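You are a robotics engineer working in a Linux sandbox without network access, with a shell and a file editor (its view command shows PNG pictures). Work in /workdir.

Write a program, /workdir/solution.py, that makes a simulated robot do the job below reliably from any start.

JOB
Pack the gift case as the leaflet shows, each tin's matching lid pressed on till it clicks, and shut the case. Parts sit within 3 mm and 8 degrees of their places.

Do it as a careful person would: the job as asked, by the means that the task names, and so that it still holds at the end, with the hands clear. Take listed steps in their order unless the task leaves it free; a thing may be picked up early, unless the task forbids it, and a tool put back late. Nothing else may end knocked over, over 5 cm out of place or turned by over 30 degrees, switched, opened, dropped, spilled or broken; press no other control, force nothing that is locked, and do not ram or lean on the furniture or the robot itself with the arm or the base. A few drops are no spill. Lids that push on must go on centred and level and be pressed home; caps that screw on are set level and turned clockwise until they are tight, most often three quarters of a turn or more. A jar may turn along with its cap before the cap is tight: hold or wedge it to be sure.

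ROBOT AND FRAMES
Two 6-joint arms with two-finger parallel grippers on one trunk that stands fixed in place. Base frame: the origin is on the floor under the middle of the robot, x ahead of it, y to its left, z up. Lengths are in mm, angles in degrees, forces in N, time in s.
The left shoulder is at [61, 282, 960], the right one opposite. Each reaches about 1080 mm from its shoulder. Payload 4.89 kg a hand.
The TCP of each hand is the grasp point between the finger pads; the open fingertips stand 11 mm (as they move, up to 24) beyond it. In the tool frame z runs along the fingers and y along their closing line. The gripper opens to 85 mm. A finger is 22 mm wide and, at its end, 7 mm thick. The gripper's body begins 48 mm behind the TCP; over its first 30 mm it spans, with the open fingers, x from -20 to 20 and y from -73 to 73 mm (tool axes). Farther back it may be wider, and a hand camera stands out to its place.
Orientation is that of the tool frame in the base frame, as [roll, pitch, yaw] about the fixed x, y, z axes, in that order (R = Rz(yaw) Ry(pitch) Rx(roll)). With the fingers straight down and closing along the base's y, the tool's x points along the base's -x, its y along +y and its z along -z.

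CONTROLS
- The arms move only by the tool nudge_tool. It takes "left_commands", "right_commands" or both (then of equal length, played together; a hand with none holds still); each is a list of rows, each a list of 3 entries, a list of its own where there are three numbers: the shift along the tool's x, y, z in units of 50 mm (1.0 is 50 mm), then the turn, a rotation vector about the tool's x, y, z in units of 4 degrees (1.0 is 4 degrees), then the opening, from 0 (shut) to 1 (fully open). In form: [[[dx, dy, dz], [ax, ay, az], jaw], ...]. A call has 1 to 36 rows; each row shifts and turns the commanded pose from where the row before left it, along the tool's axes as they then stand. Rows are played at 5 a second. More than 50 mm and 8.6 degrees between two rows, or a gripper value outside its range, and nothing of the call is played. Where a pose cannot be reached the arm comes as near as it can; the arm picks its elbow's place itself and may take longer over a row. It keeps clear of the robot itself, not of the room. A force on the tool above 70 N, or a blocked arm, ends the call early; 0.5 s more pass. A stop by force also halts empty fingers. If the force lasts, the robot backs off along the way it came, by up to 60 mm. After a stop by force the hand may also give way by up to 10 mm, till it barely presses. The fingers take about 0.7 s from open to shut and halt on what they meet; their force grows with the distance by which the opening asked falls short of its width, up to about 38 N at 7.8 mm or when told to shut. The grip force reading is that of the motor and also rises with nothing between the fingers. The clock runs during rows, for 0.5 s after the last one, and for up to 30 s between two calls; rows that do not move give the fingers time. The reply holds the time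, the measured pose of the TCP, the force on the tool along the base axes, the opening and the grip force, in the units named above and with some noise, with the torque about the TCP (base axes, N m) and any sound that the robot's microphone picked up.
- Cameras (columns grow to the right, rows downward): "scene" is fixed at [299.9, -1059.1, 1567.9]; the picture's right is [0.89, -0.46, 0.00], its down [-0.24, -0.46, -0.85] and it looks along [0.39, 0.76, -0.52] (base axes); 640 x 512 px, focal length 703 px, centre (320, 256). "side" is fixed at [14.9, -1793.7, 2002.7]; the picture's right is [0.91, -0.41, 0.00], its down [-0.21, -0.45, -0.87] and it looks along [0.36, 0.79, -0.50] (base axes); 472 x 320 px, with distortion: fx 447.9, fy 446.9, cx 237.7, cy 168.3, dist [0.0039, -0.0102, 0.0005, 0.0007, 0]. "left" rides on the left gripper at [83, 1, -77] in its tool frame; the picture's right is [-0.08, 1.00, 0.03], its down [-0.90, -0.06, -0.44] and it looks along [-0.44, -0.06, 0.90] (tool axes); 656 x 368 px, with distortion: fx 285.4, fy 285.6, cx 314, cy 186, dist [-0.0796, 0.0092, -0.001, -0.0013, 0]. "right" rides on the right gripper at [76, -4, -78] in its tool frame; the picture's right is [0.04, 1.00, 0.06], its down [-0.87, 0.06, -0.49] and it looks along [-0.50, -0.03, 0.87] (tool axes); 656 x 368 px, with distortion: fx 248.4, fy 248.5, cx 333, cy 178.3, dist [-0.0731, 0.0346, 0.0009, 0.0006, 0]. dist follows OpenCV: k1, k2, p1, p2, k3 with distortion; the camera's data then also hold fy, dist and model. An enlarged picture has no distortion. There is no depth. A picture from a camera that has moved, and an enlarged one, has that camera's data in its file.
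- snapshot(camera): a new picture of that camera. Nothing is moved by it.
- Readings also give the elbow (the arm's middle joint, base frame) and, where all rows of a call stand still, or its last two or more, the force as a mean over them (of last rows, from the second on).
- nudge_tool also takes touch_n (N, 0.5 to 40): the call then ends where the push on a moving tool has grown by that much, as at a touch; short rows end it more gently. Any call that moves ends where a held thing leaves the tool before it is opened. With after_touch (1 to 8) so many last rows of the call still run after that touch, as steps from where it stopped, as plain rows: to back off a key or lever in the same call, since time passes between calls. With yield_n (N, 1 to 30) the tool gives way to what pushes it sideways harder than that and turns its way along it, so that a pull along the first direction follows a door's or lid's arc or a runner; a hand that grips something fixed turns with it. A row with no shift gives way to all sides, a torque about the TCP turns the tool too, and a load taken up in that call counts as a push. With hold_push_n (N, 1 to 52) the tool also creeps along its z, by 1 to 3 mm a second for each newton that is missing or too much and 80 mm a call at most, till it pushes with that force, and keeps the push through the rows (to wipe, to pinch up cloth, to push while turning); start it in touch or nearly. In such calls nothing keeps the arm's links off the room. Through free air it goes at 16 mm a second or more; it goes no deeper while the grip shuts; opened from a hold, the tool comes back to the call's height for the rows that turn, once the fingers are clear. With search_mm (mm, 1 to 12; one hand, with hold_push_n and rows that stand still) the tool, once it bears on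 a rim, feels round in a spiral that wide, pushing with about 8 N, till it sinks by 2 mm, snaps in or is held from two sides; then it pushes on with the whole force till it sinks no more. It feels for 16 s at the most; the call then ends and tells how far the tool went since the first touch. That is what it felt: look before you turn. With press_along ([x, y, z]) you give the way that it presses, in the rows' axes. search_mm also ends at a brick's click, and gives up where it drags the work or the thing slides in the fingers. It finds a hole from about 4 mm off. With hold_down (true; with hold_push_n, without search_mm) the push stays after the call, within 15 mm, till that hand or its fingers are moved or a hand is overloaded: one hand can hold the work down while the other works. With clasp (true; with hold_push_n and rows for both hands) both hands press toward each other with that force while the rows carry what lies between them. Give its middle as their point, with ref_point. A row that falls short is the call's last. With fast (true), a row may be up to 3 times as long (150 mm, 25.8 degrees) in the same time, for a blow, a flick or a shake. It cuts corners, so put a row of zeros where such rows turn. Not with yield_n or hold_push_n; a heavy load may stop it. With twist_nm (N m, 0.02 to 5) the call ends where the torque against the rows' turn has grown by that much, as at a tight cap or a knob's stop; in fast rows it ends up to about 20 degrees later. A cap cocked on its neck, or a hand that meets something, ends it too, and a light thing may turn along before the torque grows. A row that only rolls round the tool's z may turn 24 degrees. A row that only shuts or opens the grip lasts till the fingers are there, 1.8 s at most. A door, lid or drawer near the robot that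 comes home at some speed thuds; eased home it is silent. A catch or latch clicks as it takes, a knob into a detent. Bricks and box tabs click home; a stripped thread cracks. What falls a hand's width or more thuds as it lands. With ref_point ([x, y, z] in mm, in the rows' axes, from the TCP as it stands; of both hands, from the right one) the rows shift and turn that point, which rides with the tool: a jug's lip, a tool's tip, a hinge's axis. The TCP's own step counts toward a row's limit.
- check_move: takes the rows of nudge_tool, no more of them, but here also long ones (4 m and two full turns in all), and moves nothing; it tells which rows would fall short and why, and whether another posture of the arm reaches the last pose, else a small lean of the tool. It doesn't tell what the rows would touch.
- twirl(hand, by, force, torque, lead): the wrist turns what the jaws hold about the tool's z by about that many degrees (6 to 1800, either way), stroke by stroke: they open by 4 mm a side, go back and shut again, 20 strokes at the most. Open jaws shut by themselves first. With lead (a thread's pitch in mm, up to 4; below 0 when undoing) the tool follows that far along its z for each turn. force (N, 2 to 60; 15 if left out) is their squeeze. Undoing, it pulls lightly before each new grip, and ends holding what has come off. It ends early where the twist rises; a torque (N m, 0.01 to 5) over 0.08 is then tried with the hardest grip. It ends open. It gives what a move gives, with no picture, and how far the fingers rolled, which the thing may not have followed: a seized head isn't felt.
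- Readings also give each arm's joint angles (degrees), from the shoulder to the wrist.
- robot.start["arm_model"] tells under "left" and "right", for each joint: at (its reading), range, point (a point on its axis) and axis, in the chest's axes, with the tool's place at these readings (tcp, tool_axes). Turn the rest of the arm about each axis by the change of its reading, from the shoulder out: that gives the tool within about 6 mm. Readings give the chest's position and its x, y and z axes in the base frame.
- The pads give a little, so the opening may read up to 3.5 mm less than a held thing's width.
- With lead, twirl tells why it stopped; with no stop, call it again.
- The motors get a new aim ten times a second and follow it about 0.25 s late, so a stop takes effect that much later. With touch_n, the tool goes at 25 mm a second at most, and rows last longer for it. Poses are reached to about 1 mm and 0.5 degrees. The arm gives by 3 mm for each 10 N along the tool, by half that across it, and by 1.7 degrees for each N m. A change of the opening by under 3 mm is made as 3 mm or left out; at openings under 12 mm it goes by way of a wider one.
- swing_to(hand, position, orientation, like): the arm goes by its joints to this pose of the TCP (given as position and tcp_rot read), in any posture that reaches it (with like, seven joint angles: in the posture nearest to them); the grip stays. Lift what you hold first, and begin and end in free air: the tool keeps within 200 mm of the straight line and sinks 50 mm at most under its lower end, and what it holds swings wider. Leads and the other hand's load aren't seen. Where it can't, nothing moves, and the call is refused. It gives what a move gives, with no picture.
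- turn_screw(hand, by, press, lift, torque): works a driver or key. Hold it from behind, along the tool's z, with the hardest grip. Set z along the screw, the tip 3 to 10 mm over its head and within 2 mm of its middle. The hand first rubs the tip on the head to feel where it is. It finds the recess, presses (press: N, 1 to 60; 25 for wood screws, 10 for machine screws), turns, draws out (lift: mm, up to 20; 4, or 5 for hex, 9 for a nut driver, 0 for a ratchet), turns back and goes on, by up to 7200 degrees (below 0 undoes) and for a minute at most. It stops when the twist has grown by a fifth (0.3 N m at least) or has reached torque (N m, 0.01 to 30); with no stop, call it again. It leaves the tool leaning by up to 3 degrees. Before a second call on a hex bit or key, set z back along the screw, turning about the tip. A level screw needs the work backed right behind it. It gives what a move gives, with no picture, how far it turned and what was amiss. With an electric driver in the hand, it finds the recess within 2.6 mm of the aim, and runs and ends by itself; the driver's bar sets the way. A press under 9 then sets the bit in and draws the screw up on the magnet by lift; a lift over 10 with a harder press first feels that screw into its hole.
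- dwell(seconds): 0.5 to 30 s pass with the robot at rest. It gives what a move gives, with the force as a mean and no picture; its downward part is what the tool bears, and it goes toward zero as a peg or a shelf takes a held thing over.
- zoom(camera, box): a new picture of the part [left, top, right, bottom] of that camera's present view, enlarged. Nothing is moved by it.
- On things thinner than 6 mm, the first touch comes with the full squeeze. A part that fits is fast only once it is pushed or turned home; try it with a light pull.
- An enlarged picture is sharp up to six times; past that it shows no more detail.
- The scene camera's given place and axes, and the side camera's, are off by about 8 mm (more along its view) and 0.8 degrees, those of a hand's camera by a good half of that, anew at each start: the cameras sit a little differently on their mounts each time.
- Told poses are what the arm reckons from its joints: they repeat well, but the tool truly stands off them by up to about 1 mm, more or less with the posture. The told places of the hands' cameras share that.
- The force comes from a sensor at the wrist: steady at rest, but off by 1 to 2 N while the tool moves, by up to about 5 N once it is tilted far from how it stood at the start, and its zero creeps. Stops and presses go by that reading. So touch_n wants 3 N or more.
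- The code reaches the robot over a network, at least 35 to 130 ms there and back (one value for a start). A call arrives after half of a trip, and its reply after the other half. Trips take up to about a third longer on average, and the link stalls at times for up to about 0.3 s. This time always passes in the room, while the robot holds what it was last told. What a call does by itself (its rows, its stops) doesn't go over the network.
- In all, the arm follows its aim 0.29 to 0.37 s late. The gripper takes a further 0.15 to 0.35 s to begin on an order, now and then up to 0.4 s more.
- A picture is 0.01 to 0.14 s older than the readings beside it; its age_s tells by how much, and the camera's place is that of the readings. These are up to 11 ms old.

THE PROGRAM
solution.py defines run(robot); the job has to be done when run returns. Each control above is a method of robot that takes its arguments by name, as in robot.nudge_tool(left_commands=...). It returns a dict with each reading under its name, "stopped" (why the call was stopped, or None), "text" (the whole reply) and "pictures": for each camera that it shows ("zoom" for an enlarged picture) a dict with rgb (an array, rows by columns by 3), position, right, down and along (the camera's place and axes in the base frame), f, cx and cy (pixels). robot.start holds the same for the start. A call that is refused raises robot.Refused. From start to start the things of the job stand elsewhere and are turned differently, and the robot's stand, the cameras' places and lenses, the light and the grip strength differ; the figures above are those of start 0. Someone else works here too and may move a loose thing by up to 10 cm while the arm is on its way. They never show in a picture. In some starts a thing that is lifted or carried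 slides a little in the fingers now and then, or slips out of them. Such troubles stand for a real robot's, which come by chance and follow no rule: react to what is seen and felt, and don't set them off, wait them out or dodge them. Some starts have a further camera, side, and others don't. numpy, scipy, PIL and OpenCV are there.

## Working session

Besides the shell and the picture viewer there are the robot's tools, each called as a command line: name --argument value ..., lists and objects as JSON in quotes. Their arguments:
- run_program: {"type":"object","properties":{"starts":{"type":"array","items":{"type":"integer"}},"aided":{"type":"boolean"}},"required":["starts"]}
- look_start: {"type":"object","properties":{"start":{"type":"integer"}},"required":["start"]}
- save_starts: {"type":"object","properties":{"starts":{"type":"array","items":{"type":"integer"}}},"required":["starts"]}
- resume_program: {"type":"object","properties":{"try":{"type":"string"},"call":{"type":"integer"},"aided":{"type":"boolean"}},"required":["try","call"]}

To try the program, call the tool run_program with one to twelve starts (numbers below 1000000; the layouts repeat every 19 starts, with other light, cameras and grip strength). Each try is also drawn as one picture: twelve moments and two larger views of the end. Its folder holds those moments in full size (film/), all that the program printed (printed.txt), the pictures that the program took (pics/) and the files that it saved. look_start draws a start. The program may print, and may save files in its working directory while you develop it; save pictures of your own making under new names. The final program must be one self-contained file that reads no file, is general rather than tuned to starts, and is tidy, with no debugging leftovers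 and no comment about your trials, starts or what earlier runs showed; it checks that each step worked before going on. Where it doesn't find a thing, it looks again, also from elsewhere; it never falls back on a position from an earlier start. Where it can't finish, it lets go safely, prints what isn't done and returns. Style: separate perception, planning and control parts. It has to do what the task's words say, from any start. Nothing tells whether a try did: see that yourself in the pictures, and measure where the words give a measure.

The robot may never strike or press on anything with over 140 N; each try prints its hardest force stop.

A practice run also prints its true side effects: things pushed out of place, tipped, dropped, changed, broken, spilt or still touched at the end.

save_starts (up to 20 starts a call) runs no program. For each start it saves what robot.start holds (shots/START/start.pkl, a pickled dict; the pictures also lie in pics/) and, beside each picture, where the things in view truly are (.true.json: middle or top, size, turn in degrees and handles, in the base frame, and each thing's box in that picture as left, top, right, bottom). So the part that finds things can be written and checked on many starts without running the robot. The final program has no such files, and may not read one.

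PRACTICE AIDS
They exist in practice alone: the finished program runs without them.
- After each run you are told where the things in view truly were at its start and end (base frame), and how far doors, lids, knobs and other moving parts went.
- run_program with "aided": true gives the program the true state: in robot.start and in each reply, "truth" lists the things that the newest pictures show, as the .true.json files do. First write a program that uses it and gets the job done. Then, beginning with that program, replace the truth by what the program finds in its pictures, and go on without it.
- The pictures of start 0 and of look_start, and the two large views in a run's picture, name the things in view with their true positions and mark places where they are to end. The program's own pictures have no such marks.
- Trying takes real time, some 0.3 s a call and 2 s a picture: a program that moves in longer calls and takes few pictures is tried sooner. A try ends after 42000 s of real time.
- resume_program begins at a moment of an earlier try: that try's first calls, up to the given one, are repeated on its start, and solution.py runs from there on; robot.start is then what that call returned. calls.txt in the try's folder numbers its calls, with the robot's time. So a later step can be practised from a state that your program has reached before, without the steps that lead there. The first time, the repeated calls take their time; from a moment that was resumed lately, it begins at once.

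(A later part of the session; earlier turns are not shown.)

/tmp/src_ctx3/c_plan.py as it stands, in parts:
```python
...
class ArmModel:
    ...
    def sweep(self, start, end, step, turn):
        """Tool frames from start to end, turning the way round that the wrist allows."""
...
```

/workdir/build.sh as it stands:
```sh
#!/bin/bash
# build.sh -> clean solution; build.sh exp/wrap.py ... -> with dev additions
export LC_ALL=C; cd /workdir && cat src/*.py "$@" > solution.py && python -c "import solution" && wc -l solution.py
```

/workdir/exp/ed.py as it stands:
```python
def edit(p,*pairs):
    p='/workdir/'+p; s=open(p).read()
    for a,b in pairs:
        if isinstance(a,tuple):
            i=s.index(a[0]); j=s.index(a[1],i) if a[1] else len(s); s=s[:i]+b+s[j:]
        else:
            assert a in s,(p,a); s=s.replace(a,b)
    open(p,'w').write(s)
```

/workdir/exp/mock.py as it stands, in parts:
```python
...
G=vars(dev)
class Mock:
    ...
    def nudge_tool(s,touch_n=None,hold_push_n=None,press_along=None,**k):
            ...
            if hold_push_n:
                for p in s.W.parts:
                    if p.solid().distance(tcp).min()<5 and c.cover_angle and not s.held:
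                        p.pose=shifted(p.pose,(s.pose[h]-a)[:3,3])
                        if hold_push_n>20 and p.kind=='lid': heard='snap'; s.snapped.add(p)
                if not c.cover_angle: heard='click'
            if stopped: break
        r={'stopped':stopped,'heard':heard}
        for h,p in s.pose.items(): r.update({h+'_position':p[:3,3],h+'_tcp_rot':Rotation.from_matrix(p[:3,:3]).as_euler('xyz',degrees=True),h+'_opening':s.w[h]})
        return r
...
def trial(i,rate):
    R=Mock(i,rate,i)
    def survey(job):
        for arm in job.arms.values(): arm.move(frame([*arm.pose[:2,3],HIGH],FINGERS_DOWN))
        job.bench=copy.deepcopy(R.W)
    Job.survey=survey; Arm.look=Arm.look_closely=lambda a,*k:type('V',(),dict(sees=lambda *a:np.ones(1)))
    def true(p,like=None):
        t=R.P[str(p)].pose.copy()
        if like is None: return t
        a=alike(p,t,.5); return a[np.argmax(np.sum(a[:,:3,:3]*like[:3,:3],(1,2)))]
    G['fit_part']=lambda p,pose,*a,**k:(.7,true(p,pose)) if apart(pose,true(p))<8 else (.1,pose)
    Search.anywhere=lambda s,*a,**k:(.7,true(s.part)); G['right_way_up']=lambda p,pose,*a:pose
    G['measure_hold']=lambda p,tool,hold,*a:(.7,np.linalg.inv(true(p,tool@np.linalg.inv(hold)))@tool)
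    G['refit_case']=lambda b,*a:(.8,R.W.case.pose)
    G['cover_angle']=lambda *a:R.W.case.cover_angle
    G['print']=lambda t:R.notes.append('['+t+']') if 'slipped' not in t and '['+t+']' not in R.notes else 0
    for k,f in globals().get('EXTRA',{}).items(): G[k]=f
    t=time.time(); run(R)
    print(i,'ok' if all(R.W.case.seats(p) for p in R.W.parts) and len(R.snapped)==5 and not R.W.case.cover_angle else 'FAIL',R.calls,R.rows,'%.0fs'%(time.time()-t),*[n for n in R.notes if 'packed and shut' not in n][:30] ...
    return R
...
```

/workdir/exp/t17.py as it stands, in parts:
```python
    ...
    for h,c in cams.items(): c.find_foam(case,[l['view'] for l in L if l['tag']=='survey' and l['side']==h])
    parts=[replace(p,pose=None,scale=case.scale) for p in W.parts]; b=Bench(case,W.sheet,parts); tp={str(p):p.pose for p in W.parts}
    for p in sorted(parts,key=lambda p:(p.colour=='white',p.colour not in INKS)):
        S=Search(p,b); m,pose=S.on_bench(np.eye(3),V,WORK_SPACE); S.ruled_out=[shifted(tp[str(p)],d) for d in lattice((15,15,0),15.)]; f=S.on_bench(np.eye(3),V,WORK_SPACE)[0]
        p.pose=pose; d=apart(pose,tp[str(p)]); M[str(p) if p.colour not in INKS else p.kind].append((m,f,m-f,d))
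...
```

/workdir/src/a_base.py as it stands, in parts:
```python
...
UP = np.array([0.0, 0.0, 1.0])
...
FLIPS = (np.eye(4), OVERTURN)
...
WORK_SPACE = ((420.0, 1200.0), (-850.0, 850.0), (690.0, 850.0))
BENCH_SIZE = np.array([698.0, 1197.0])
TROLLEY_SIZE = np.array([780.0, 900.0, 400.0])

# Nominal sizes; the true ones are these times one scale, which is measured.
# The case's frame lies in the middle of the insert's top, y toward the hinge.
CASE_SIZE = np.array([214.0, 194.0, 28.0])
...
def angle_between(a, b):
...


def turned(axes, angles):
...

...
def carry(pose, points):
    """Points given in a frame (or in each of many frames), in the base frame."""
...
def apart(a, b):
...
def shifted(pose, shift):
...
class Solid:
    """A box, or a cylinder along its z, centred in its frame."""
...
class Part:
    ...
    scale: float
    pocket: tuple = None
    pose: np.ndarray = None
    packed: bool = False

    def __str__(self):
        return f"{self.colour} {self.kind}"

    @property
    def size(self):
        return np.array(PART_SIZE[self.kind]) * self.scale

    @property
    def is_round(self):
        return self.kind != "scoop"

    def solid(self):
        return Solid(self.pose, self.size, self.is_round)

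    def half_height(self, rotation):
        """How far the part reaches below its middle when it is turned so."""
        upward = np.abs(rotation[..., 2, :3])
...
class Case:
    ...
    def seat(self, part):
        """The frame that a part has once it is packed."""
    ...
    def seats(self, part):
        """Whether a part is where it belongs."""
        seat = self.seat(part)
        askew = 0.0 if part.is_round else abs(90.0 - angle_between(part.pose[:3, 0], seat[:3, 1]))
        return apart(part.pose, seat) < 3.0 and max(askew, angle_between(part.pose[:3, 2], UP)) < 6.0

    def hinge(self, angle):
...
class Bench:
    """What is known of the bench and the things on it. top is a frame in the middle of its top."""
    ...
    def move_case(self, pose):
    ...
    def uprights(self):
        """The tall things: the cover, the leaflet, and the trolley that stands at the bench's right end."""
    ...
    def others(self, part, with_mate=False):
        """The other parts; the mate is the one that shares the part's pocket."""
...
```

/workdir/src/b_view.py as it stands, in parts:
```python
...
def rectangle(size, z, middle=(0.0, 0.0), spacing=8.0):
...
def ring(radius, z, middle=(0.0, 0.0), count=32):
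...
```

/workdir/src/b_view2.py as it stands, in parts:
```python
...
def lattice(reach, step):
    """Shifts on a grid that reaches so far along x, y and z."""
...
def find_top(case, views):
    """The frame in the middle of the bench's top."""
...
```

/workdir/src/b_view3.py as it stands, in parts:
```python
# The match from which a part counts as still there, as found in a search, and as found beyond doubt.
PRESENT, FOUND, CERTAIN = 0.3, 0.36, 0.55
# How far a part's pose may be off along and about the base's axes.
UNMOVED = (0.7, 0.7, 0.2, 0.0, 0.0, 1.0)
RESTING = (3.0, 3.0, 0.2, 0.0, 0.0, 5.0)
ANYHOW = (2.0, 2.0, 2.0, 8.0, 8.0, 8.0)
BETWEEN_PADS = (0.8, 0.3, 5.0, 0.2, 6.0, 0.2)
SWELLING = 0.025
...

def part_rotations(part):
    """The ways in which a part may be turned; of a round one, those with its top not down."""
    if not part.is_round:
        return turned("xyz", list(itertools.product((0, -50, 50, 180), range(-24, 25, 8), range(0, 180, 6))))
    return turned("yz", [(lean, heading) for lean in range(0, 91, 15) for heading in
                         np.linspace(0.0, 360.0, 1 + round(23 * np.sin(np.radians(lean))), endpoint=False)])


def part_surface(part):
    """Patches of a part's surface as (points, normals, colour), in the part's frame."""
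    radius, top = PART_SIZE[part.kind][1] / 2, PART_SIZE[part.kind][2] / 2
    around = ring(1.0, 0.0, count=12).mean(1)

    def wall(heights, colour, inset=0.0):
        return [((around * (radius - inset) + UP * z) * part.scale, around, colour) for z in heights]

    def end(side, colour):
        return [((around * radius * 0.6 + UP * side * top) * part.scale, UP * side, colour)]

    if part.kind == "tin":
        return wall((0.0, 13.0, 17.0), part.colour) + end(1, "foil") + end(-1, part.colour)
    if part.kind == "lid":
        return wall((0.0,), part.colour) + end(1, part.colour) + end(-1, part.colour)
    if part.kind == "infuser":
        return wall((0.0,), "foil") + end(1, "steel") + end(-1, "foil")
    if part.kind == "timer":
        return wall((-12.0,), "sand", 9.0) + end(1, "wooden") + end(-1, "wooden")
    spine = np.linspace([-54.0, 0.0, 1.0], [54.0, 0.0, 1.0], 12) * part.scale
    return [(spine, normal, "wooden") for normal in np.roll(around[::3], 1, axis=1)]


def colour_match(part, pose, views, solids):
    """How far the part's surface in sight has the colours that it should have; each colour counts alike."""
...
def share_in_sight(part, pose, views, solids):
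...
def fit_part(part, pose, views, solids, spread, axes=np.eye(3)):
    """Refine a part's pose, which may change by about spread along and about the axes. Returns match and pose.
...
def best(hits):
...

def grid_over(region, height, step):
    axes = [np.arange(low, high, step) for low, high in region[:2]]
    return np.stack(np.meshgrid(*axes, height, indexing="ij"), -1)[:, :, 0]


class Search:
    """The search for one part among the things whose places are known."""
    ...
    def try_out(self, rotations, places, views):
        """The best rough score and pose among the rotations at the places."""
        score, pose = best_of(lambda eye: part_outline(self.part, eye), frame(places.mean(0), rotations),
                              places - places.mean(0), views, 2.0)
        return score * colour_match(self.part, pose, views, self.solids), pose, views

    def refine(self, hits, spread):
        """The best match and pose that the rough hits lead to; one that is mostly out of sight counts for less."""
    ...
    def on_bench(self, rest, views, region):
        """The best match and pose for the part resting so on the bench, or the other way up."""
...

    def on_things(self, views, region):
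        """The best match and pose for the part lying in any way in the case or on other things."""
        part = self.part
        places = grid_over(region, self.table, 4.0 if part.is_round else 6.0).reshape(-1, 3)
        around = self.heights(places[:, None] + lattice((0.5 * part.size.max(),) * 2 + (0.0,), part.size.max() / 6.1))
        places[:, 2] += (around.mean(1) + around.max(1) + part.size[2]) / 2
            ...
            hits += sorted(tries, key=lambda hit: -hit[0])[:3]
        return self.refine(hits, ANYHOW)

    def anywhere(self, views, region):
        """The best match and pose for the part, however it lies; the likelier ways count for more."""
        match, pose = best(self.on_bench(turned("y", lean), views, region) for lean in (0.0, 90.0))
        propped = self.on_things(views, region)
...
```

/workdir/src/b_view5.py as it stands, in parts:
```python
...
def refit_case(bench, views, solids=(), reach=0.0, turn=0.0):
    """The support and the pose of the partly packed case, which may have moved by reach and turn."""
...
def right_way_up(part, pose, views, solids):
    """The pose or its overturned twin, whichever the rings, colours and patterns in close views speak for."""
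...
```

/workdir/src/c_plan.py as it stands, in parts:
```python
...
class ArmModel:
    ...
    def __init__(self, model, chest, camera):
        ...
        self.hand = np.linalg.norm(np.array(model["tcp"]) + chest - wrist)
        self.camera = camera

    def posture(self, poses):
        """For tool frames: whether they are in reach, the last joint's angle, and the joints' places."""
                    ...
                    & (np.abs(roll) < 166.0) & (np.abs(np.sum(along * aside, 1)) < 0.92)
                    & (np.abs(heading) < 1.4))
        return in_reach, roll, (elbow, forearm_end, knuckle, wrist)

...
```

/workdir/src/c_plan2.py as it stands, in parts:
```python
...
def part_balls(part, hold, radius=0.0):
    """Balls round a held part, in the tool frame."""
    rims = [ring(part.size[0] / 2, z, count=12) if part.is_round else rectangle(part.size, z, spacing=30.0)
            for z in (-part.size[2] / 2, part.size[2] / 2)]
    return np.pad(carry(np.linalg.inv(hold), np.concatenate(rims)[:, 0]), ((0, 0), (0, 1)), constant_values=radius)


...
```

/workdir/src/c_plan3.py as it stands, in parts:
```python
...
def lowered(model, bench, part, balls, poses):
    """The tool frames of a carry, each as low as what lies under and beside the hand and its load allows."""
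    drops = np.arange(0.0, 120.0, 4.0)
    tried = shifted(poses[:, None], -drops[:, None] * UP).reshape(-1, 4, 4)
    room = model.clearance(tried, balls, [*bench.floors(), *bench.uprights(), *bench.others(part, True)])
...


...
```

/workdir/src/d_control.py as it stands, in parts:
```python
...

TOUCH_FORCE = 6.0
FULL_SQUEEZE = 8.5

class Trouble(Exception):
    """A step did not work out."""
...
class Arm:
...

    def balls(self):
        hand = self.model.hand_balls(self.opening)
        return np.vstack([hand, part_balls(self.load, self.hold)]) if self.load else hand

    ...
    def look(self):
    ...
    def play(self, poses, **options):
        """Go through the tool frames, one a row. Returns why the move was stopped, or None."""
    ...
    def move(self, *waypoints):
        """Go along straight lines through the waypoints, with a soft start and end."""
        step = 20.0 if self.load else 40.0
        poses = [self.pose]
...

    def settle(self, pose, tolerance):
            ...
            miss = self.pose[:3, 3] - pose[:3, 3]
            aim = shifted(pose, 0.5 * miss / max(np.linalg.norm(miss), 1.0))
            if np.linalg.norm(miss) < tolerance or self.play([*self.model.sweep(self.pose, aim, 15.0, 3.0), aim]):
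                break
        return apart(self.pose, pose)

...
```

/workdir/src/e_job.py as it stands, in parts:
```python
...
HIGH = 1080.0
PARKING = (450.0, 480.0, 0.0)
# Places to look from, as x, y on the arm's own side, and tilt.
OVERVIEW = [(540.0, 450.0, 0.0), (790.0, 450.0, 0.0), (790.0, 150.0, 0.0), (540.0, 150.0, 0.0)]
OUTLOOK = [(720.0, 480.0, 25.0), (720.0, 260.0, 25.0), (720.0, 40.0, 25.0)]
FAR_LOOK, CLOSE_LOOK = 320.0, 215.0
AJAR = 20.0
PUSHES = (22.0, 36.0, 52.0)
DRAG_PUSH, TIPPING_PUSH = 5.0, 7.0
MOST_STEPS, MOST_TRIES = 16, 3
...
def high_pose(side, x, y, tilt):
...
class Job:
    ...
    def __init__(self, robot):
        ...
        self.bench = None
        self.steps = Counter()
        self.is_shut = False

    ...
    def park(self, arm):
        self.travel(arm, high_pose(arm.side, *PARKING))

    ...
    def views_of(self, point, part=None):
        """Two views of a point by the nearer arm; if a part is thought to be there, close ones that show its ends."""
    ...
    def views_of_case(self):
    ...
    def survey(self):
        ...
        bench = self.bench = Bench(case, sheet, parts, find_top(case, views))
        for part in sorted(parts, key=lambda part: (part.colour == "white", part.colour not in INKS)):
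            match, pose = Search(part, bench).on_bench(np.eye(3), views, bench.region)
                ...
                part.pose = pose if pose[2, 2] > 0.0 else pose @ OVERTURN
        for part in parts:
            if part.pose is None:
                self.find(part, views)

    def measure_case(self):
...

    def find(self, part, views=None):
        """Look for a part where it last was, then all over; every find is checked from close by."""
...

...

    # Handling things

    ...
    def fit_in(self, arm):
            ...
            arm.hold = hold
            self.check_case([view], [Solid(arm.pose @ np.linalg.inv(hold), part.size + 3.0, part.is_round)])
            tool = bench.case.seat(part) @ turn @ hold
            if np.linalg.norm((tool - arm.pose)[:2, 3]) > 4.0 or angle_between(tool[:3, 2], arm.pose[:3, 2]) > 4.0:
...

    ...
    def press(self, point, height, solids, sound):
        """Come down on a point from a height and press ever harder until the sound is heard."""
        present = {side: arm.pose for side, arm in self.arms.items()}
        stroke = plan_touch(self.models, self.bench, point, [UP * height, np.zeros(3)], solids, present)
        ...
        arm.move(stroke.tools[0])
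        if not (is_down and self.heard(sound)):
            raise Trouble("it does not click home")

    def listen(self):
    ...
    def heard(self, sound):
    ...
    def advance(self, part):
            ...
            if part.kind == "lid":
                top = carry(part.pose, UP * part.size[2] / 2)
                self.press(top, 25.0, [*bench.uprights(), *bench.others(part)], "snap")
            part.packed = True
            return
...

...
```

```bash
cd /workdir/exp && cat > /tmp/e1.py <<'EOF'
from ed import edit
edit('src/a_base.py',
('''        return apart(part.pose, seat) < 3.0 and max(askew, angle_between(part.pose[:3, 2], UP)) < 6.0
''','''        is_near = apart(part.pose, seat) < 6.0 and abs(part.pose[2, 3] - seat[2, 3]) < 3.5
        return is_near and max(askew, angle_between(part.pose[:3, 2], UP)) < 6.0
'''),
('''TROLLEY_SIZE = np.array([780.0, 900.0, 400.0])
''','''TROLLEY_SIZE = np.array([780.0, 900.0, 400.0])
# Where a hand waits while the other works, as x and y on its own side.
PARKING = (430.0, 570.0)
'''))
edit('src/c_plan.py',
('''        self.camera = camera
''','''        self.camera = camera
        self.other_hand = np.array(PARKING) * [1.0, -np.sign(self.base[1])]
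'''),
('''                    & (np.abs(heading) < 1.4))
''','''                    & (np.abs(heading) < 1.4) & (np.linalg.norm(wrist[:, :2] - self.other_hand, axis=1) > 340.0))
'''))
edit('src/c_plan2.py',
('''    rims = [ring(part.size[0] / 2, z, count=12) if part.is_round else rectangle(part.size, z, spacing=30.0)
            for z in (-part.size[2] / 2, part.size[2] / 2)]
''','''    ends = (-part.size[2] / 2, part.size[2] / 2)
    rims = [ring(part.size[0] / 2, z, count=12) if part.is_round else rectangle(part.size, z, spacing=30.0)
            for z in ends] + [ring(0.0, z, count=1) for z in ends]
'''))
edit('src/c_plan3.py',
('''    drops = np.arange(0.0, 120.0, 4.0)
''','''    if any(other.pose is None for other in bench.parts):
        return poses
    drops = np.arange(0.0, 120.0, 4.0)
'''))
edit('src/d_control.py',
('''TOUCH_FORCE = 6.0
''','''TOUCH_FORCE, LEANING_FORCE = 6.0, 15.0
'''),
('''    def balls(self):
''','''    @property
    def leans(self):
        return np.linalg.norm(self.reading[self.side + "_wrist_force"]) > LEANING_FORCE

    def balls(self):
'''),
('step = 20.0 if self.load else 40.0','step = 20.0 if self.load else 34.0'),
('''            aim = shifted(pose, 0.5 * miss / max(np.linalg.norm(miss), 1.0))
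            if np.linalg.norm(miss) < tolerance or self.play([*self.model.sweep(self.pose, aim, 15.0, 3.0), aim]):
                break
''','''            if np.linalg.norm(miss) < tolerance or self.leans:
                break
            aim = shifted(pose, 0.5 * miss / max(np.linalg.norm(miss), 1.0))
            self.play([*self.model.sweep(self.pose, aim, 15.0, 3.0), aim])
'''))
edit('src/b_view3.py',
('''PRESENT, FOUND, CERTAIN = 0.3, 0.36, 0.55
''','''PRESENT, FOUND = 0.3, 0.36
CERTAIN = {"tin": 0.45, "lid": 0.56, "infuser": 0.45, "timer": 0.42, "scoop": 0.38}
'''),
('''ANYHOW = (2.0, 2.0, 2.0, 8.0, 8.0, 8.0)
''','''LEVEL = (2.0, 2.0, 2.0, 0.0, 0.0, 5.0)
ANYHOW = (2.0, 2.0, 2.0, 8.0, 8.0, 8.0)
'''),
(('def part_rotations','def part_surface'),'''def part_rotations(part, is_level):
    """The ways in which a part may be turned, level or else askew; of a round one, those with its top not down."""
    if part.is_round:
        rotations = turned("yz", [(lean, heading) for lean in range(0, 91, 15) for heading in
                                  np.linspace(0.0, 360.0, 1 + round(23 * np.sin(np.radians(lean))), endpoint=False)])
    else:
        rotations = turned("xyz", list(itertools.product((0, -50, 50, 180), range(-24, 25, 8), range(0, 180, 6))))
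    return rotations[(rotations[:, 2, 2] > 0.999) == is_level]


'''),
('''        return score * colour_match(self.part, pose, views, self.solids), pose, views
''','''        return score * max(colour_match(self.part, pose @ flip, views, self.solids) for flip in FLIPS), pose, views
'''),
('''    def on_things(self, views, region):
        """The best match and pose for the part lying in any way in the case or on other things."""
''','''    def on_things(self, is_level, views, region):
        """The best match and pose for the part lying in the case or on other things, level or else askew."""
'''),
('part_rotations(part):','part_rotations(part, is_level):'),
('return self.refine(hits, ANYHOW)','return self.refine(hits, LEVEL if is_level else ANYHOW)'),
(('        match, pose = best(self.on_bench(turned("y", lean)',None),'''        hits = [self.on_bench(turned("y", lean), views, region) for lean in (0.0, 90.0)]
        hits += [self.on_things(is_level, views, region) for is_level in (True, False)]
        return hits[np.argmax(np.array([match for match, _ in hits]) * [1.0, 1.0, 0.95, 0.85])]


'''))
edit('src/e_job.py',
('''PARKING = (450.0, 480.0, 0.0)
''',''),
('high_pose(arm.side, *PARKING))','high_pose(arm.side, *PARKING, 0.0))'),
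('FAR_LOOK, CLOSE_LOOK = 320.0, 215.0\n','FAR_LOOK, CLOSE_LOOK = 320.0, 215.0\nPATCH = 235.0\n'),
('''        for part in parts:
            if part.pose is None:
                self.find(part, views)
''','''            doubtful[part] = case.pose if pose is None else pose
        for part in parts:
            if part.pose is None:
                self.find(part, doubtful[part])
'''),
('''        for part in sorted(parts, key=lambda part: (part.colour == "white"''','''        doubtful = {}
        for part in sorted(parts, key=lambda part: (part.colour == "white"'''),
(('    def find(self, part, views=None):','    # Handling things'),'''    def find(self, part, near=None):
        """Look for a part patch by patch, outward from where it last was; every find is checked from close by."""
        bench = self.bench
        middle = next(pose for pose in (near, part.pose, bench.case.pose) if pose is not None)[:3, 3]
        spots = [middle, *carry(bench.top, lattice((*BENCH_SIZE / 2, 0.0), PATCH))]
        spots.sort(key=lambda spot: np.linalg.norm(spot - middle))
        part.pose = None
        search, finds = Search(part, bench), []
        for spot, enough in zip(spots, np.linspace(CERTAIN[part.kind], FOUND, len(spots))):
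            views = self.views_of(spot)
            for _ in range(2 * bool(views)):
                match, guess = search.anywhere(views, square(spot, 0.65 * PATCH))
                if match < 0.5 * FOUND:
                    break
                finds.append(self.inspect(part, guess))
                search.ruled_out.append(guess)
                if best(finds)[0] > enough:
                    break
            if best(finds)[0] > enough:
                part.pose = best(finds)[1]
                return

    def inspect(self, part, guess):
        """The match and the pose of a sought part from close views of a guess, whose colours are less sure."""
        part.pose = guess
        try:
            views = self.views_of(guess[:3, 3], part)
        finally:
            part.pose = None
        search = Search(part, self.bench, colour_weight=0.5)
        match, pose = search.anywhere(views, square(guess[:3, 3], 20.0)) if views else best([])
        return match, pose if pose is None else right_way_up(part, pose, views, search.solids)

    def is_there(self, part, views, spread=RESTING):
        """Whether a part is where it is thought to be, as far as can be seen. If it shows, note just where."""
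        screens = self.bench.screens(part)
        if share_in_sight(part, part.pose, views, screens) < 0.25:
            return True
        match, pose = fit_part(part, part.pose, views, screens, spread)
        if match > PRESENT:
            part.pose = pose
        return match > PRESENT

    def check_part(self, arm, part, spread=RESTING):
        if not self.is_there(part, [arm.look()], spread):
            raise Trouble("it is not where it should be")

    def check_case(self, views, solids, reach, turn):
        """See that the case is within reach and turn of where it is thought to be, and note just where."""
        unmoved, moved = refit_case(self.bench, views, solids), refit_case(self.bench, views, solids, reach, turn)
        match, pose = moved if moved[0] > 1.15 * unmoved[0] else unmoved
        if match < 0.35:
            raise Trouble("the case is not where it should be")
        self.bench.move_case(pose)

    def review(self):
        """Look over the case; what no longer sits in it is to be packed again."""
        case, views = self.bench.case, self.views_of_case()
        self.check_case(views, [], 130.0, 40.0)
        uppermost = {part.pocket: part for part in self.bench.parts if part.packed}
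        for part in uppermost.values():
            if not (self.is_there(part, views) and case.seats(part)):
                self.find(part)
                part.packed = part.pose is not None and case.seats(part)

'''),
('''            self.check_case([view], [Solid(arm.pose @ np.linalg.inv(hold), part.size + 3.0, part.is_round)])
''','''            self.check_case([view], [Solid(arm.pose @ np.linalg.inv(hold), part.size + 3.0, part.is_round)], 8.0, 2.0)
'''),
('''        """Come down on a point from a height and press ever harder until the sound is heard."""
''','''        """Come down on a point from a height and press ever harder. Returns whether the sound was heard."""
'''),
('''        if not (is_down and self.heard(sound)):
            raise Trouble("it does not click home")
''','''        if not is_down:
            raise Trouble("it stands too high")
        return self.heard(sound)

    def press_home(self, lid):
        """Press a lid until it clicks. One that sits level and stays silent time and again is home already."""
        top = carry(lid.pose, UP * lid.size[2] / 2)
        if not self.press(top, 25.0, [*self.bench.uprights(), *self.bench.others(lid)], "snap"):
            self.silences[lid] += 1
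            if self.silences[lid] < MOST_TRIES:
                raise Trouble("it does not click home")
            print(f"The {lid} was pressed down hard, but no click was heard.")
'''),
('''                top = carry(part.pose, UP * part.size[2] / 2)
                self.press(top, 25.0, [*bench.uprights(), *bench.others(part)], "snap")
''','''                self.press_home(part)
'''),
('self.steps = Counter()','self.steps, self.silences = Counter(), Counter()'))
edit('src/b_view3.py',('def grid_over(','''def square(middle, reach):
    return middle[:2, None] + [-reach, reach]


def grid_over('''))
edit('exp/mock.py',("h+'_opening':s.w[h]}","h+'_opening':s.w[h],h+'_wrist_force':[0,0,0]}"))
edit('exp/t17.py',('b=Bench(case,W.sheet,parts)','b=Bench(case,W.sheet,parts,find_top(case,V))'),('V,WORK_SPACE)','V,b.region)'))
EOF
python /tmp/e1.py 2>&1 | tail -3 || true; PYTHONPATH=. python /tmp/e1.py; cd .. && ./build.sh && python exp/lint.py; grep -n "def part_rotations" -A3 src/b_view3.py | head -5
```

```text
  File "/tmp/e1.py", line 1, in <module>
    from ed import edit
ModuleNotFoundError: No module named 'ed'
2053 solution.py
unknown ['trouble']
unused ['run']
attr? []
long ['        places = [np.linalg.inv(view.pose) @ shift', '            middle = rotations[turn] @ np.append(f', '                return sample(image * view.open, v', '        pieces.append(carry(np.linalg.inv(case.pos', '        tools = frame(np.vstack([edge[0] - 50.0 * ', '        parts = [f"the {part} is not packed" for p']
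56:def part_rotations(part, is_level):
57-    """The ways in which a part may be turned, level or else askew; of a round one, those with its top not down."""
58-    if part.is_round:
59-        rotations = turned("yz", [(lean, heading) for lean in range(0, 91, 15) for heading in
```

```bash
cd /workdir/exp && python - <<'EOF'
from ed import edit
edit('src/d_control.py',('''            if np.linalg.norm(miss) < tolerance or self.leans:
                break
            aim = shifted(pose, 0.5 * miss / max(np.linalg.norm(miss), 1.0))
            self.play([*self.model.sweep(self.pose, aim, 15.0, 3.0), aim])
''','''            aim = shifted(pose, 0.5 * miss / max(np.linalg.norm(miss), 1.0))
            poses = [*self.model.sweep(self.pose, aim, 15.0, 3.0), aim]
            if np.linalg.norm(miss) < tolerance or self.leans or self.play(poses):
                break
'''))
edit('exp/mock.py',("G['cover_angle']=","G['share_in_sight']=lambda *a:1.; G['cover_angle']="))
EOF
cd .. && ./build.sh exp/wrap.py && exp/mk 0 0 1 2 3 4 5 6 7 8 9 10 11 12 13 14 15 16 17 18
```

```text
2112 solution.py
0 ok 172 1481 25s
1 ok 174 1547 29s
2 ok 173 1564 29s
3 ok 180 1593 30s
4 ok 178 1690 30s
5 ok 186 1764 34s
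6 ok 174 1569 27s
7 ok 173 1478 25s
8 ok 173 1547 33s
9 ok 173 1550 26s
10 ok 180 1817 34s
11 ok 173 1482 23s
12 ok 188 1857 34s
13 ok 188 1839 32s
14 ok 170 1439 26s
15 ok 178 1752 30s
16 ok 190 2046 42s
17 ok 180 1838 30s
18 ok 176 1498 21s
```

run_program --starts '[26,27,28,29,30,31,32,33]'

```text
start 26: the program ran to its end; ended at 723 s after 312 calls; force stops 0; side effects: none; picture: runs/019_start26/film.png
truly, at the start (base frame, mm): gift case middle [852.0, -84.0, 742.0], turned -112.0 degrees; gift tin middle [910.0, 105.0, 751.0], turned -104.0 degrees; gift tin middle [826.0, 99.0, 751.0], turned 32.0 degrees; gift tin middle [723.0, 219.0, 751.0], turned 17.0 degrees; gift tin middle [686.0, 55.0, 751.0], turned -47.0 degrees; gift tin middle [691.0, 127.0, 751.0], turned 23.0 degrees; tea infuser middle [816.0, 236.0, 750.0], turned 13.0 degrees; sand timer middle [669.0, -105.0, 753.0], turned -142.0 degrees; bamboo scoop middle [760.0, -281.0, 737.0], turned -114.0 degrees; gift tin lid middle [754.0, -416.0, 734.0], turned -73.0 degrees; gift tin lid middle [582.0, -531.0, 734.0], turned 29.0 degrees; gift tin lid middle [674.0, -376.0, 734.0], turned 166.0 degrees; gift tin lid middle [715.0, -491.0, 734.0], turned -176.0 degrees; gift tin lid middle [867.0, -256.0, 734.0], turned -67.0 degrees
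truly, at the end (base frame, mm): gift case middle [851.0, -83.0, 742.0], turned -112.0 degrees; gift tin middle [931.0, -43.0, 758.0], turned -117.0 degrees; gift tin middle [905.0, -105.0, 758.0], turned 20.0 degrees; gift tin middle [880.0, -168.0, 758.0], turned -25.0 degrees; gift tin middle [869.0, -18.0, 758.0], turned -88.0 degrees; gift tin middle [843.0, -80.0, 758.0], turned 1.0 degrees; tea infuser middle [818.0, -142.0, 756.0], turned -49.0 degrees; sand timer middle [761.0, -125.0, 760.0], turned -144.0 degrees; bamboo scoop middle [800.0, -29.0, 756.0], turned -112.0 degrees; gift tin lid middle [931.0, -43.0, 778.0], turned -45.0 degrees; gift tin lid middle [905.0, -105.0, 778.0], turned 77.0 degrees; gift tin lid middle [880.0, -168.0, 778.0], turned -167.0 degrees; gift tin lid middle [869.0, -18.0, 778.0], turned -129.0 degrees; gift tin lid middle [843.0, -80.0, 778.0], turned -120.0 degrees
truly, parts that move: gift case lid turns from 0 (shut) to 110 (open) degrees: 110 at the start, -0 to 110 on the way, -0 at the end
The blue tin: it slipped out of the fingers.
The case is packed and shut.
calls 312 pics 72 real 898 cpu 113

start 27: the program ran to its end; ended at 612 s after 285 calls; force stops 0; side effects: none; picture: runs/019_start27/film.png
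truly, at the start (base frame, mm): gift case middle [855.0, 169.0, 754.0], turned -158.0 degrees; gift tin middle [730.0, 315.0, 762.0], turned 55.0 degrees; gift tin middle [738.0, 402.0, 762.0], turned 93.0 degrees; gift tin middle [674.0, 545.0, 762.0], turned -74.0 degrees; gift tin middle [643.0, 348.0, 762.0], turned 136.0 degrees; gift tin middle [887.0, 390.0, 762.0], turned 96.0 degrees; tea infuser middle [717.0, 506.0, 761.0], turned -165.0 degrees; sand timer middle [610.0, 386.0, 764.0], turned 0.0 degrees; bamboo scoop middle [922.0, -103.0, 749.0], turned -121.0 degrees; gift tin lid middle [688.0, -134.0, 746.0], turned 106.0 degrees; gift tin lid middle [688.0, 167.0, 746.0], turned 179.0 degrees; gift tin lid middle [612.0, 229.0, 746.0], turned 120.0 degrees; gift tin lid middle [850.0, -257.0, 746.0], turned -40.0 degrees; gift tin lid middle [710.0, -216.0, 746.0], turned 16.0 degrees; gift case lid middle [909.0, 36.0, 843.0], turned to 110.0 degrees (shut 0.0, open 110.0)
truly, at the end (base frame, mm): gift case middle [855.0, 169.0, 754.0], turned -158.0 degrees; gift tin middle [933.0, 142.0, 768.0], turned 27.0 degrees; gift tin middle [876.0, 119.0, 768.0], turned 55.0 degrees; gift tin middle [819.0, 96.0, 768.0], turned -113.0 degrees; gift tin middle [910.0, 198.0, 768.0], turned 128.0 degrees; gift tin middle [852.0, 176.0, 768.0], turned 78.0 degrees; tea infuser middle [795.0, 152.0, 767.0], turned -123.0 degrees; sand timer middle [770.0, 201.0, 770.0], turned -18.0 degrees; bamboo scoop middle [857.0, 236.0, 767.0], turned -158.0 degrees; gift tin lid middle [933.0, 142.0, 786.0], turned 108.0 degrees; gift tin lid middle [876.0, 119.0, 786.0], turned 162.0 degrees; gift tin lid middle [819.0, 96.0, 786.0], turned 101.0 degrees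; gift tin lid middle [910.0, 198.0, 786.0], turned -18.0 degrees; gift tin lid middle [852.0, 176.0, 786.0], turned 38.0 degrees
truly, parts that move: gift case lid turns from 0 (shut) to 110 (open) degrees: 110 at the start, -0 to 110 on the way, -0 at the end
The case is packed and shut.
calls 285 pics 65 real 733 cpu 74

start 28: the program ran to its end; ended at 619 s after 284 calls; force stops 0; side effects: none; picture: runs/019_start28/film.png
truly, at the start (base frame, mm): gift case middle [833.0, 53.0, 744.0], turned 86.0 degrees; gift tin middle [791.0, 319.0, 752.0], turned 179.0 degrees; gift tin middle [720.0, 351.0, 752.0], turned -125.0 degrees; gift tin middle [726.0, 256.0, 752.0], turned 178.0 degrees; gift tin middle [974.0, 222.0, 752.0], turned 67.0 degrees; gift tin middle [872.0, 254.0, 752.0], turned 42.0 degrees; tea infuser middle [949.0, 421.0, 751.0], turned -179.0 degrees; sand timer middle [914.0, 314.0, 754.0], turned 151.0 degrees; bamboo scoop middle [914.0, -264.0, 739.0], turned -105.0 degrees; gift tin lid middle [651.0, -133.0, 736.0], turned 156.0 degrees; gift tin lid middle [914.0, -161.0, 736.0], turned -38.0 degrees; gift tin lid middle [736.0, -261.0, 736.0], turned 130.0 degrees; gift tin lid middle [619.0, -398.0, 736.0], turned 124.0 degrees; gift tin lid middle [754.0, -361.0, 736.0], turned 118.0 degrees; gift case lid middle [686.0, 64.0, 835.0], turned to 110.0 degrees (shut 0.0, open 110.0)
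truly, at the end (base frame, mm): gift case middle [834.0, 53.0, 744.0], turned 86.0 degrees; gift tin middle [775.0, -5.0, 758.0], turned -47.0 degrees; gift tin middle [780.0, 57.0, 758.0], turned 80.0 degrees; gift tin middle [785.0, 120.0, 758.0], turned 4.0 degrees; gift tin middle [838.0, -10.0, 758.0], turned -17.0 degrees; gift tin middle [842.0, 52.0, 758.0], turned 28.0 degrees; tea infuser middle [846.0, 116.0, 757.0], turned 116.0 degrees; sand timer middle [902.0, 117.0, 760.0], turned 136.0 degrees; bamboo scoop middle [895.0, 21.0, 757.0], turned -94.0 degrees; gift tin lid middle [775.0, -5.0, 777.0], turned -78.0 degrees; gift tin lid middle [780.0, 57.0, 777.0], turned 48.0 degrees; gift tin lid middle [785.0, 120.0, 777.0], turned -94.0 degrees; gift tin lid middle [838.0, -10.0, 777.0], turned -101.0 degrees; gift tin lid middle [842.0, 52.0, 777.0], turned -107.0 degrees
truly, parts that move: gift case lid turns from 0 (shut) to 110 (open) degrees: 110 at the start, -0 to 110 on the way, -0 at the end
The case is packed and shut.
calls 284 pics 64 real 723 cpu 72

start 29: the program ran to its end; ended at 685 s after 300 calls; force stops 0; side effects: none; picture: runs/019_start29/film.png
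truly, at the start (base frame, mm): gift case middle [838.0, -64.0, 748.0], turned -4.0 degrees; gift tin middle [768.0, 383.0, 757.0], turned 74.0 degrees; gift tin middle [696.0, 106.0, 757.0], turned 107.0 degrees; gift tin middle [690.0, 283.0, 757.0], turned -126.0 degrees; gift tin middle [822.0, 280.0, 757.0], turned -67.0 degrees; gift tin middle [1023.0, 183.0, 757.0], turned -111.0 degrees; tea infuser middle [911.0, 330.0, 756.0], turned -1.0 degrees; sand timer middle [768.0, 144.0, 759.0], turned 21.0 degrees; bamboo scoop middle [628.0, -366.0, 743.0], turned -89.0 degrees; gift tin lid middle [756.0, -221.0, 741.0], turned -104.0 degrees; gift tin lid middle [650.0, -85.0, 741.0], turned -6.0 degrees; gift tin lid middle [645.0, 61.0, 741.0], turned -115.0 degrees; gift tin lid middle [596.0, -155.0, 741.0], turned -122.0 degrees; gift tin lid middle [832.0, -250.0, 741.0], turned -49.0 degrees; gift case lid middle [849.0, 82.0, 839.0], turned to 110.0 degrees (shut 0.0, open 110.0)
truly, at the end (base frame, mm): gift case middle [838.0, -64.0, 748.0], turned -4.0 degrees; gift tin middle [780.0, -5.0, 762.0], turned 109.0 degrees; gift tin middle [842.0, -10.0, 762.0], turned -76.0 degrees; gift tin middle [904.0, -15.0, 762.0], turned -92.0 degrees; gift tin middle [775.0, -66.0, 762.0], turned -91.0 degrees; gift tin middle [838.0, -72.0, 762.0], turned 165.0 degrees; tea infuser middle [900.0, -76.0, 761.0], turned -55.0 degrees; sand timer middle [902.0, -131.0, 764.0], turned 112.0 degrees; bamboo scoop middle [806.0, -124.0, 761.0], turned -4.0 degrees; gift tin lid middle [780.0, -5.0, 781.0], turned -69.0 degrees; gift tin lid middle [842.0, -10.0, 781.0], turned 19.0 degrees; gift tin lid middle [904.0, -15.0, 781.0], turned -99.0 degrees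; gift tin lid middle [775.0, -66.0, 781.0], turned -127.0 degrees; gift tin lid middle [838.0, -72.0, 781.0], turned -10.0 degrees
truly, parts that move: gift case lid turns from 0 (shut) to 110 (open) degrees: 110 at the start, -0 to 110 on the way, -0 at the end
The case is packed and shut.
calls 300 pics 64 real 838 cpu 78

start 30: the program ran to its end; ended at 600 s after 291 calls; force stops 0; side effects: none; picture: runs/019_start30/film.png
truly, at the start (base frame, mm): gift case middle [786.0, 6.0, 759.0], turned -98.0 degrees; gift tin middle [679.0, 395.0, 768.0], turned 44.0 degrees; gift tin middle [853.0, 287.0, 768.0], turned -27.0 degrees; gift tin middle [872.0, 150.0, 768.0], turned 174.0 degrees; gift tin middle [775.0, 228.0, 768.0], turned 63.0 degrees; gift tin middle [905.0, 253.0, 768.0], turned -78.0 degrees; tea infuser middle [669.0, 183.0, 767.0], turned 137.0 degrees; sand timer middle [627.0, 62.0, 770.0], turned 61.0 degrees; bamboo scoop middle [878.0, -265.0, 754.0], turned 80.0 degrees; gift tin lid middle [615.0, -317.0, 751.0], turned 91.0 degrees; gift tin lid middle [700.0, -281.0, 751.0], turned 141.0 degrees; gift tin lid middle [612.0, -115.0, 751.0], turned -58.0 degrees; gift tin lid middle [634.0, -235.0, 751.0], turned 11.0 degrees; gift tin lid middle [747.0, -146.0, 751.0], turned 2.0 degrees; leaflet middle [1083.0, -249.0, 870.0], turned -114.0 degrees; gift case lid middle [942.0, -16.0, 857.0], turned to 110.0 degrees (shut 0.0, open 110.0)
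truly, at the end (base frame, mm): gift case middle [787.0, 6.0, 759.0], turned -98.0 degrees; gift tin middle [854.0, 65.0, 774.0], turned -14.0 degrees; gift tin middle [845.0, -1.0, 774.0], turned -75.0 degrees; gift tin middle [835.0, -69.0, 774.0], turned 156.0 degrees; gift tin middle [788.0, 73.0, 774.0], turned 15.0 degrees; gift tin middle [778.0, 7.0, 774.0], turned -97.0 degrees; tea infuser middle [770.0, -59.0, 773.0], turned 99.0 degrees; sand timer middle [710.0, -57.0, 776.0], turned 52.0 degrees; bamboo scoop middle [725.0, 46.0, 773.0], turned 82.0 degrees; gift tin lid middle [854.0, 65.0, 794.0], turned 123.0 degrees; gift tin lid middle [845.0, -1.0, 794.0], turned 95.0 degrees; gift tin lid middle [835.0, -69.0, 794.0], turned -46.0 degrees; gift tin lid middle [788.0, 73.0, 794.0], turned -7.0 degrees; gift tin lid middle [778.0, 7.0, 794.0], turned -11.0 degrees
truly, parts that move: gift case lid turns from 0 (shut) to 110 (open) degrees: 110 at the start, -0 to 110 on the way, -0 at the end
The case is packed and shut.
calls 291 pics 66 real 742 cpu 69

start 31: the program ran to its end; ended at 893 s after 374 calls; force stops 0; side effects: none; picture: runs/019_start31/film.png
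truly, at the start (base frame, mm): gift case middle [761.0, -220.0, 755.0], turned 155.0 degrees; gift tin middle [1006.0, -255.0, 763.0], turned 83.0 degrees; gift tin middle [873.0, 62.0, 763.0], turned 56.0 degrees; gift tin middle [759.0, 161.0, 763.0], turned 90.0 degrees; gift tin middle [818.0, -64.0, 763.0], turned 149.0 degrees; gift tin middle [1012.0, 6.0, 763.0], turned 7.0 degrees; tea infuser middle [649.0, -109.0, 763.0], turned 51.0 degrees; sand timer middle [713.0, -32.0, 765.0], turned -174.0 degrees; bamboo scoop middle [690.0, -458.0, 751.0], turned -140.0 degrees; gift tin lid middle [630.0, -304.0, 748.0], turned 87.0 degrees; gift tin lid middle [876.0, -490.0, 748.0], turned 68.0 degrees; gift tin lid middle [541.0, -600.0, 748.0], turned -6.0 degrees; gift tin lid middle [697.0, -553.0, 748.0], turned 10.0 degrees; gift tin lid middle [898.0, -362.0, 748.0], turned 82.0 degrees; gift case lid middle [701.0, -350.0, 844.0], turned to 110.0 degrees (shut 0.0, open 110.0)
truly, at the end (base frame, mm): gift case middle [760.0, -221.0, 755.0], turned 156.0 degrees; gift tin middle [793.0, -296.0, 769.0], turned 7.0 degrees; gift tin middle [737.0, -269.0, 769.0], turned -44.0 degrees; gift tin middle [682.0, -244.0, 769.0], turned -5.0 degrees; gift tin middle [818.0, -239.0, 769.0], turned 135.0 degrees; gift tin middle [763.0, -214.0, 769.0], turned -33.0 degrees; tea infuser middle [708.0, -189.0, 768.0], turned 179.0 degrees; sand timer middle [724.0, -137.0, 771.0], turned 172.0 degrees; bamboo scoop middle [811.0, -177.0, 768.0], turned 155.0 degrees; gift tin lid middle [793.0, -296.0, 787.0], turned -28.0 degrees; gift tin lid middle [737.0, -269.0, 787.0], turned 3.0 degrees; gift tin lid middle [682.0, -244.0, 787.0], turned -40.0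 degrees; gift tin lid middle [818.0, -239.0, 787.0], turned -34.0 degrees; gift tin lid middle [763.0, -214.0, 787.0], turned 127.0 degrees
truly, parts that move: gift case lid turns from 0 (shut) to 110 (open) degrees: 110 at the start, -0 to 110 on the way, -0 at the end
The white tin: it slipped out of the fingers.
The steel infuser: it does not go into its place.
The case is packed and shut.
calls 374 pics 86 real 1122 cpu 190

start 32: the program ran to its end; ended at 769 s after 324 calls; force stops 0; side effects: none; picture: runs/019_start32/film.png
truly, at the start (base frame, mm): gift case middle [891.0, 98.0, 753.0], turned 164.0 degrees; gift tin middle [730.0, 488.0, 762.0], turned -122.0 degrees; gift tin middle [684.0, 42.0, 762.0], turned 167.0 degrees; gift tin middle [906.0, 450.0, 762.0], turned -119.0 degrees; gift tin middle [676.0, 256.0, 762.0], turned -124.0 degrees; gift tin middle [980.0, 264.0, 762.0], turned 43.0 degrees; tea infuser middle [663.0, 501.0, 761.0], turned 119.0 degrees; sand timer middle [750.0, 421.0, 765.0], turned -164.0 degrees; bamboo scoop middle [941.0, -220.0, 748.0], turned -51.0 degrees; gift tin lid middle [793.0, -246.0, 745.0], turned 105.0 degrees; gift tin lid middle [687.0, -154.0, 745.0], turned 96.0 degrees; gift tin lid middle [684.0, -40.0, 745.0], turned -32.0 degrees; gift tin lid middle [718.0, -241.0, 745.0], turned -82.0 degrees; gift tin lid middle [717.0, 139.0, 745.0], turned -132.0 degrees; gift case lid middle [848.0, -58.0, 854.0], turned to 110.0 degrees (shut 0.0, open 110.0)
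truly, at the end (base frame, mm): gift case middle [891.0, 98.0, 753.0], turned 164.0 degrees; gift tin middle [942.0, 20.0, 769.0], turned 152.0 degrees; gift tin middle [876.0, 39.0, 769.0], turned 110.0 degrees; gift tin middle [810.0, 58.0, 769.0], turned 155.0 degrees; gift tin middle [960.0, 87.0, 769.0], turned 0.0 degrees; gift tin middle [894.0, 106.0, 769.0], turned 25.0 degrees; tea infuser middle [827.0, 124.0, 768.0], turned 44.0 degrees; sand timer middle [838.0, 184.0, 771.0], turned -180.0 degrees; bamboo scoop middle [941.0, 155.0, 768.0], turned -16.0 degrees; gift tin lid middle [942.0, 20.0, 789.0], turned 38.0 degrees; gift tin lid middle [876.0, 39.0, 789.0], turned -20.0 degrees; gift tin lid middle [810.0, 58.0, 789.0], turned -147.0 degrees; gift tin lid middle [960.0, 87.0, 789.0], turned -158.0 degrees; gift tin lid middle [894.0, 106.0, 789.0], turned -97.0 degrees
truly, parts that move: gift case lid turns from 0 (shut) to 110 (open) degrees: 110 at the start, -0 to 110 on the way, -0 at the end
The white tin: it is not where it should be.
The case is packed and shut.
calls 324 pics 74 real 957 cpu 118

start 33: the program ran to its end; ended at 8534 s after 1551 calls; force stops 0; side effects: gift tin green on the floor; gift tin jasmine on the floor; gift tin oolong on the floor; gift tin white on the floor; picture: runs/019_start33/film.png
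truly, at the start (base frame, mm): gift case middle [852.0, 404.0, 757.0], turned -71.0 degrees; gift tin middle [627.0, 498.0, 767.0], turned 37.0 degrees; gift tin middle [780.0, 616.0, 767.0], turned -76.0 degrees; gift tin middle [723.0, 235.0, 767.0], turned -145.0 degrees; gift tin middle [750.0, 732.0, 767.0], turned -41.0 degrees; gift tin middle [769.0, 178.0, 767.0], turned 29.0 degrees; tea infuser middle [683.0, 399.0, 766.0], turned 46.0 degrees; sand timer middle [530.0, 430.0, 769.0], turned 162.0 degrees; bamboo scoop middle [935.0, 52.0, 752.0], turned 169.0 degrees; gift tin lid middle [870.0, 136.0, 749.0], turned -8.0 degrees; gift tin lid middle [660.0, 1.0, 749.0], turned 10.0 degrees; gift tin lid middle [862.0, -49.0, 749.0], turned -31.0 degrees; gift tin lid middle [704.0, -81.0, 749.0], turned -93.0 degrees; gift tin lid middle [661.0, 169.0, 749.0], turned -171.0 degrees
truly, at the end (base frame, mm): 
truly, parts that move: gift case lid turns from 0 (shut) to 110 (open) degrees: 110 at the start, 110 to 110 on the way, 110 at the end
The white tin: it is not to be found.
The blue tin: it is not to be found.
The yellow tin: it is not to be found.
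The green tin: it is not to be found.
The wooden scoop: the fingers did not meet it.
dev abort
calls 1551 pics 560 real 15493 cpu 10038
```

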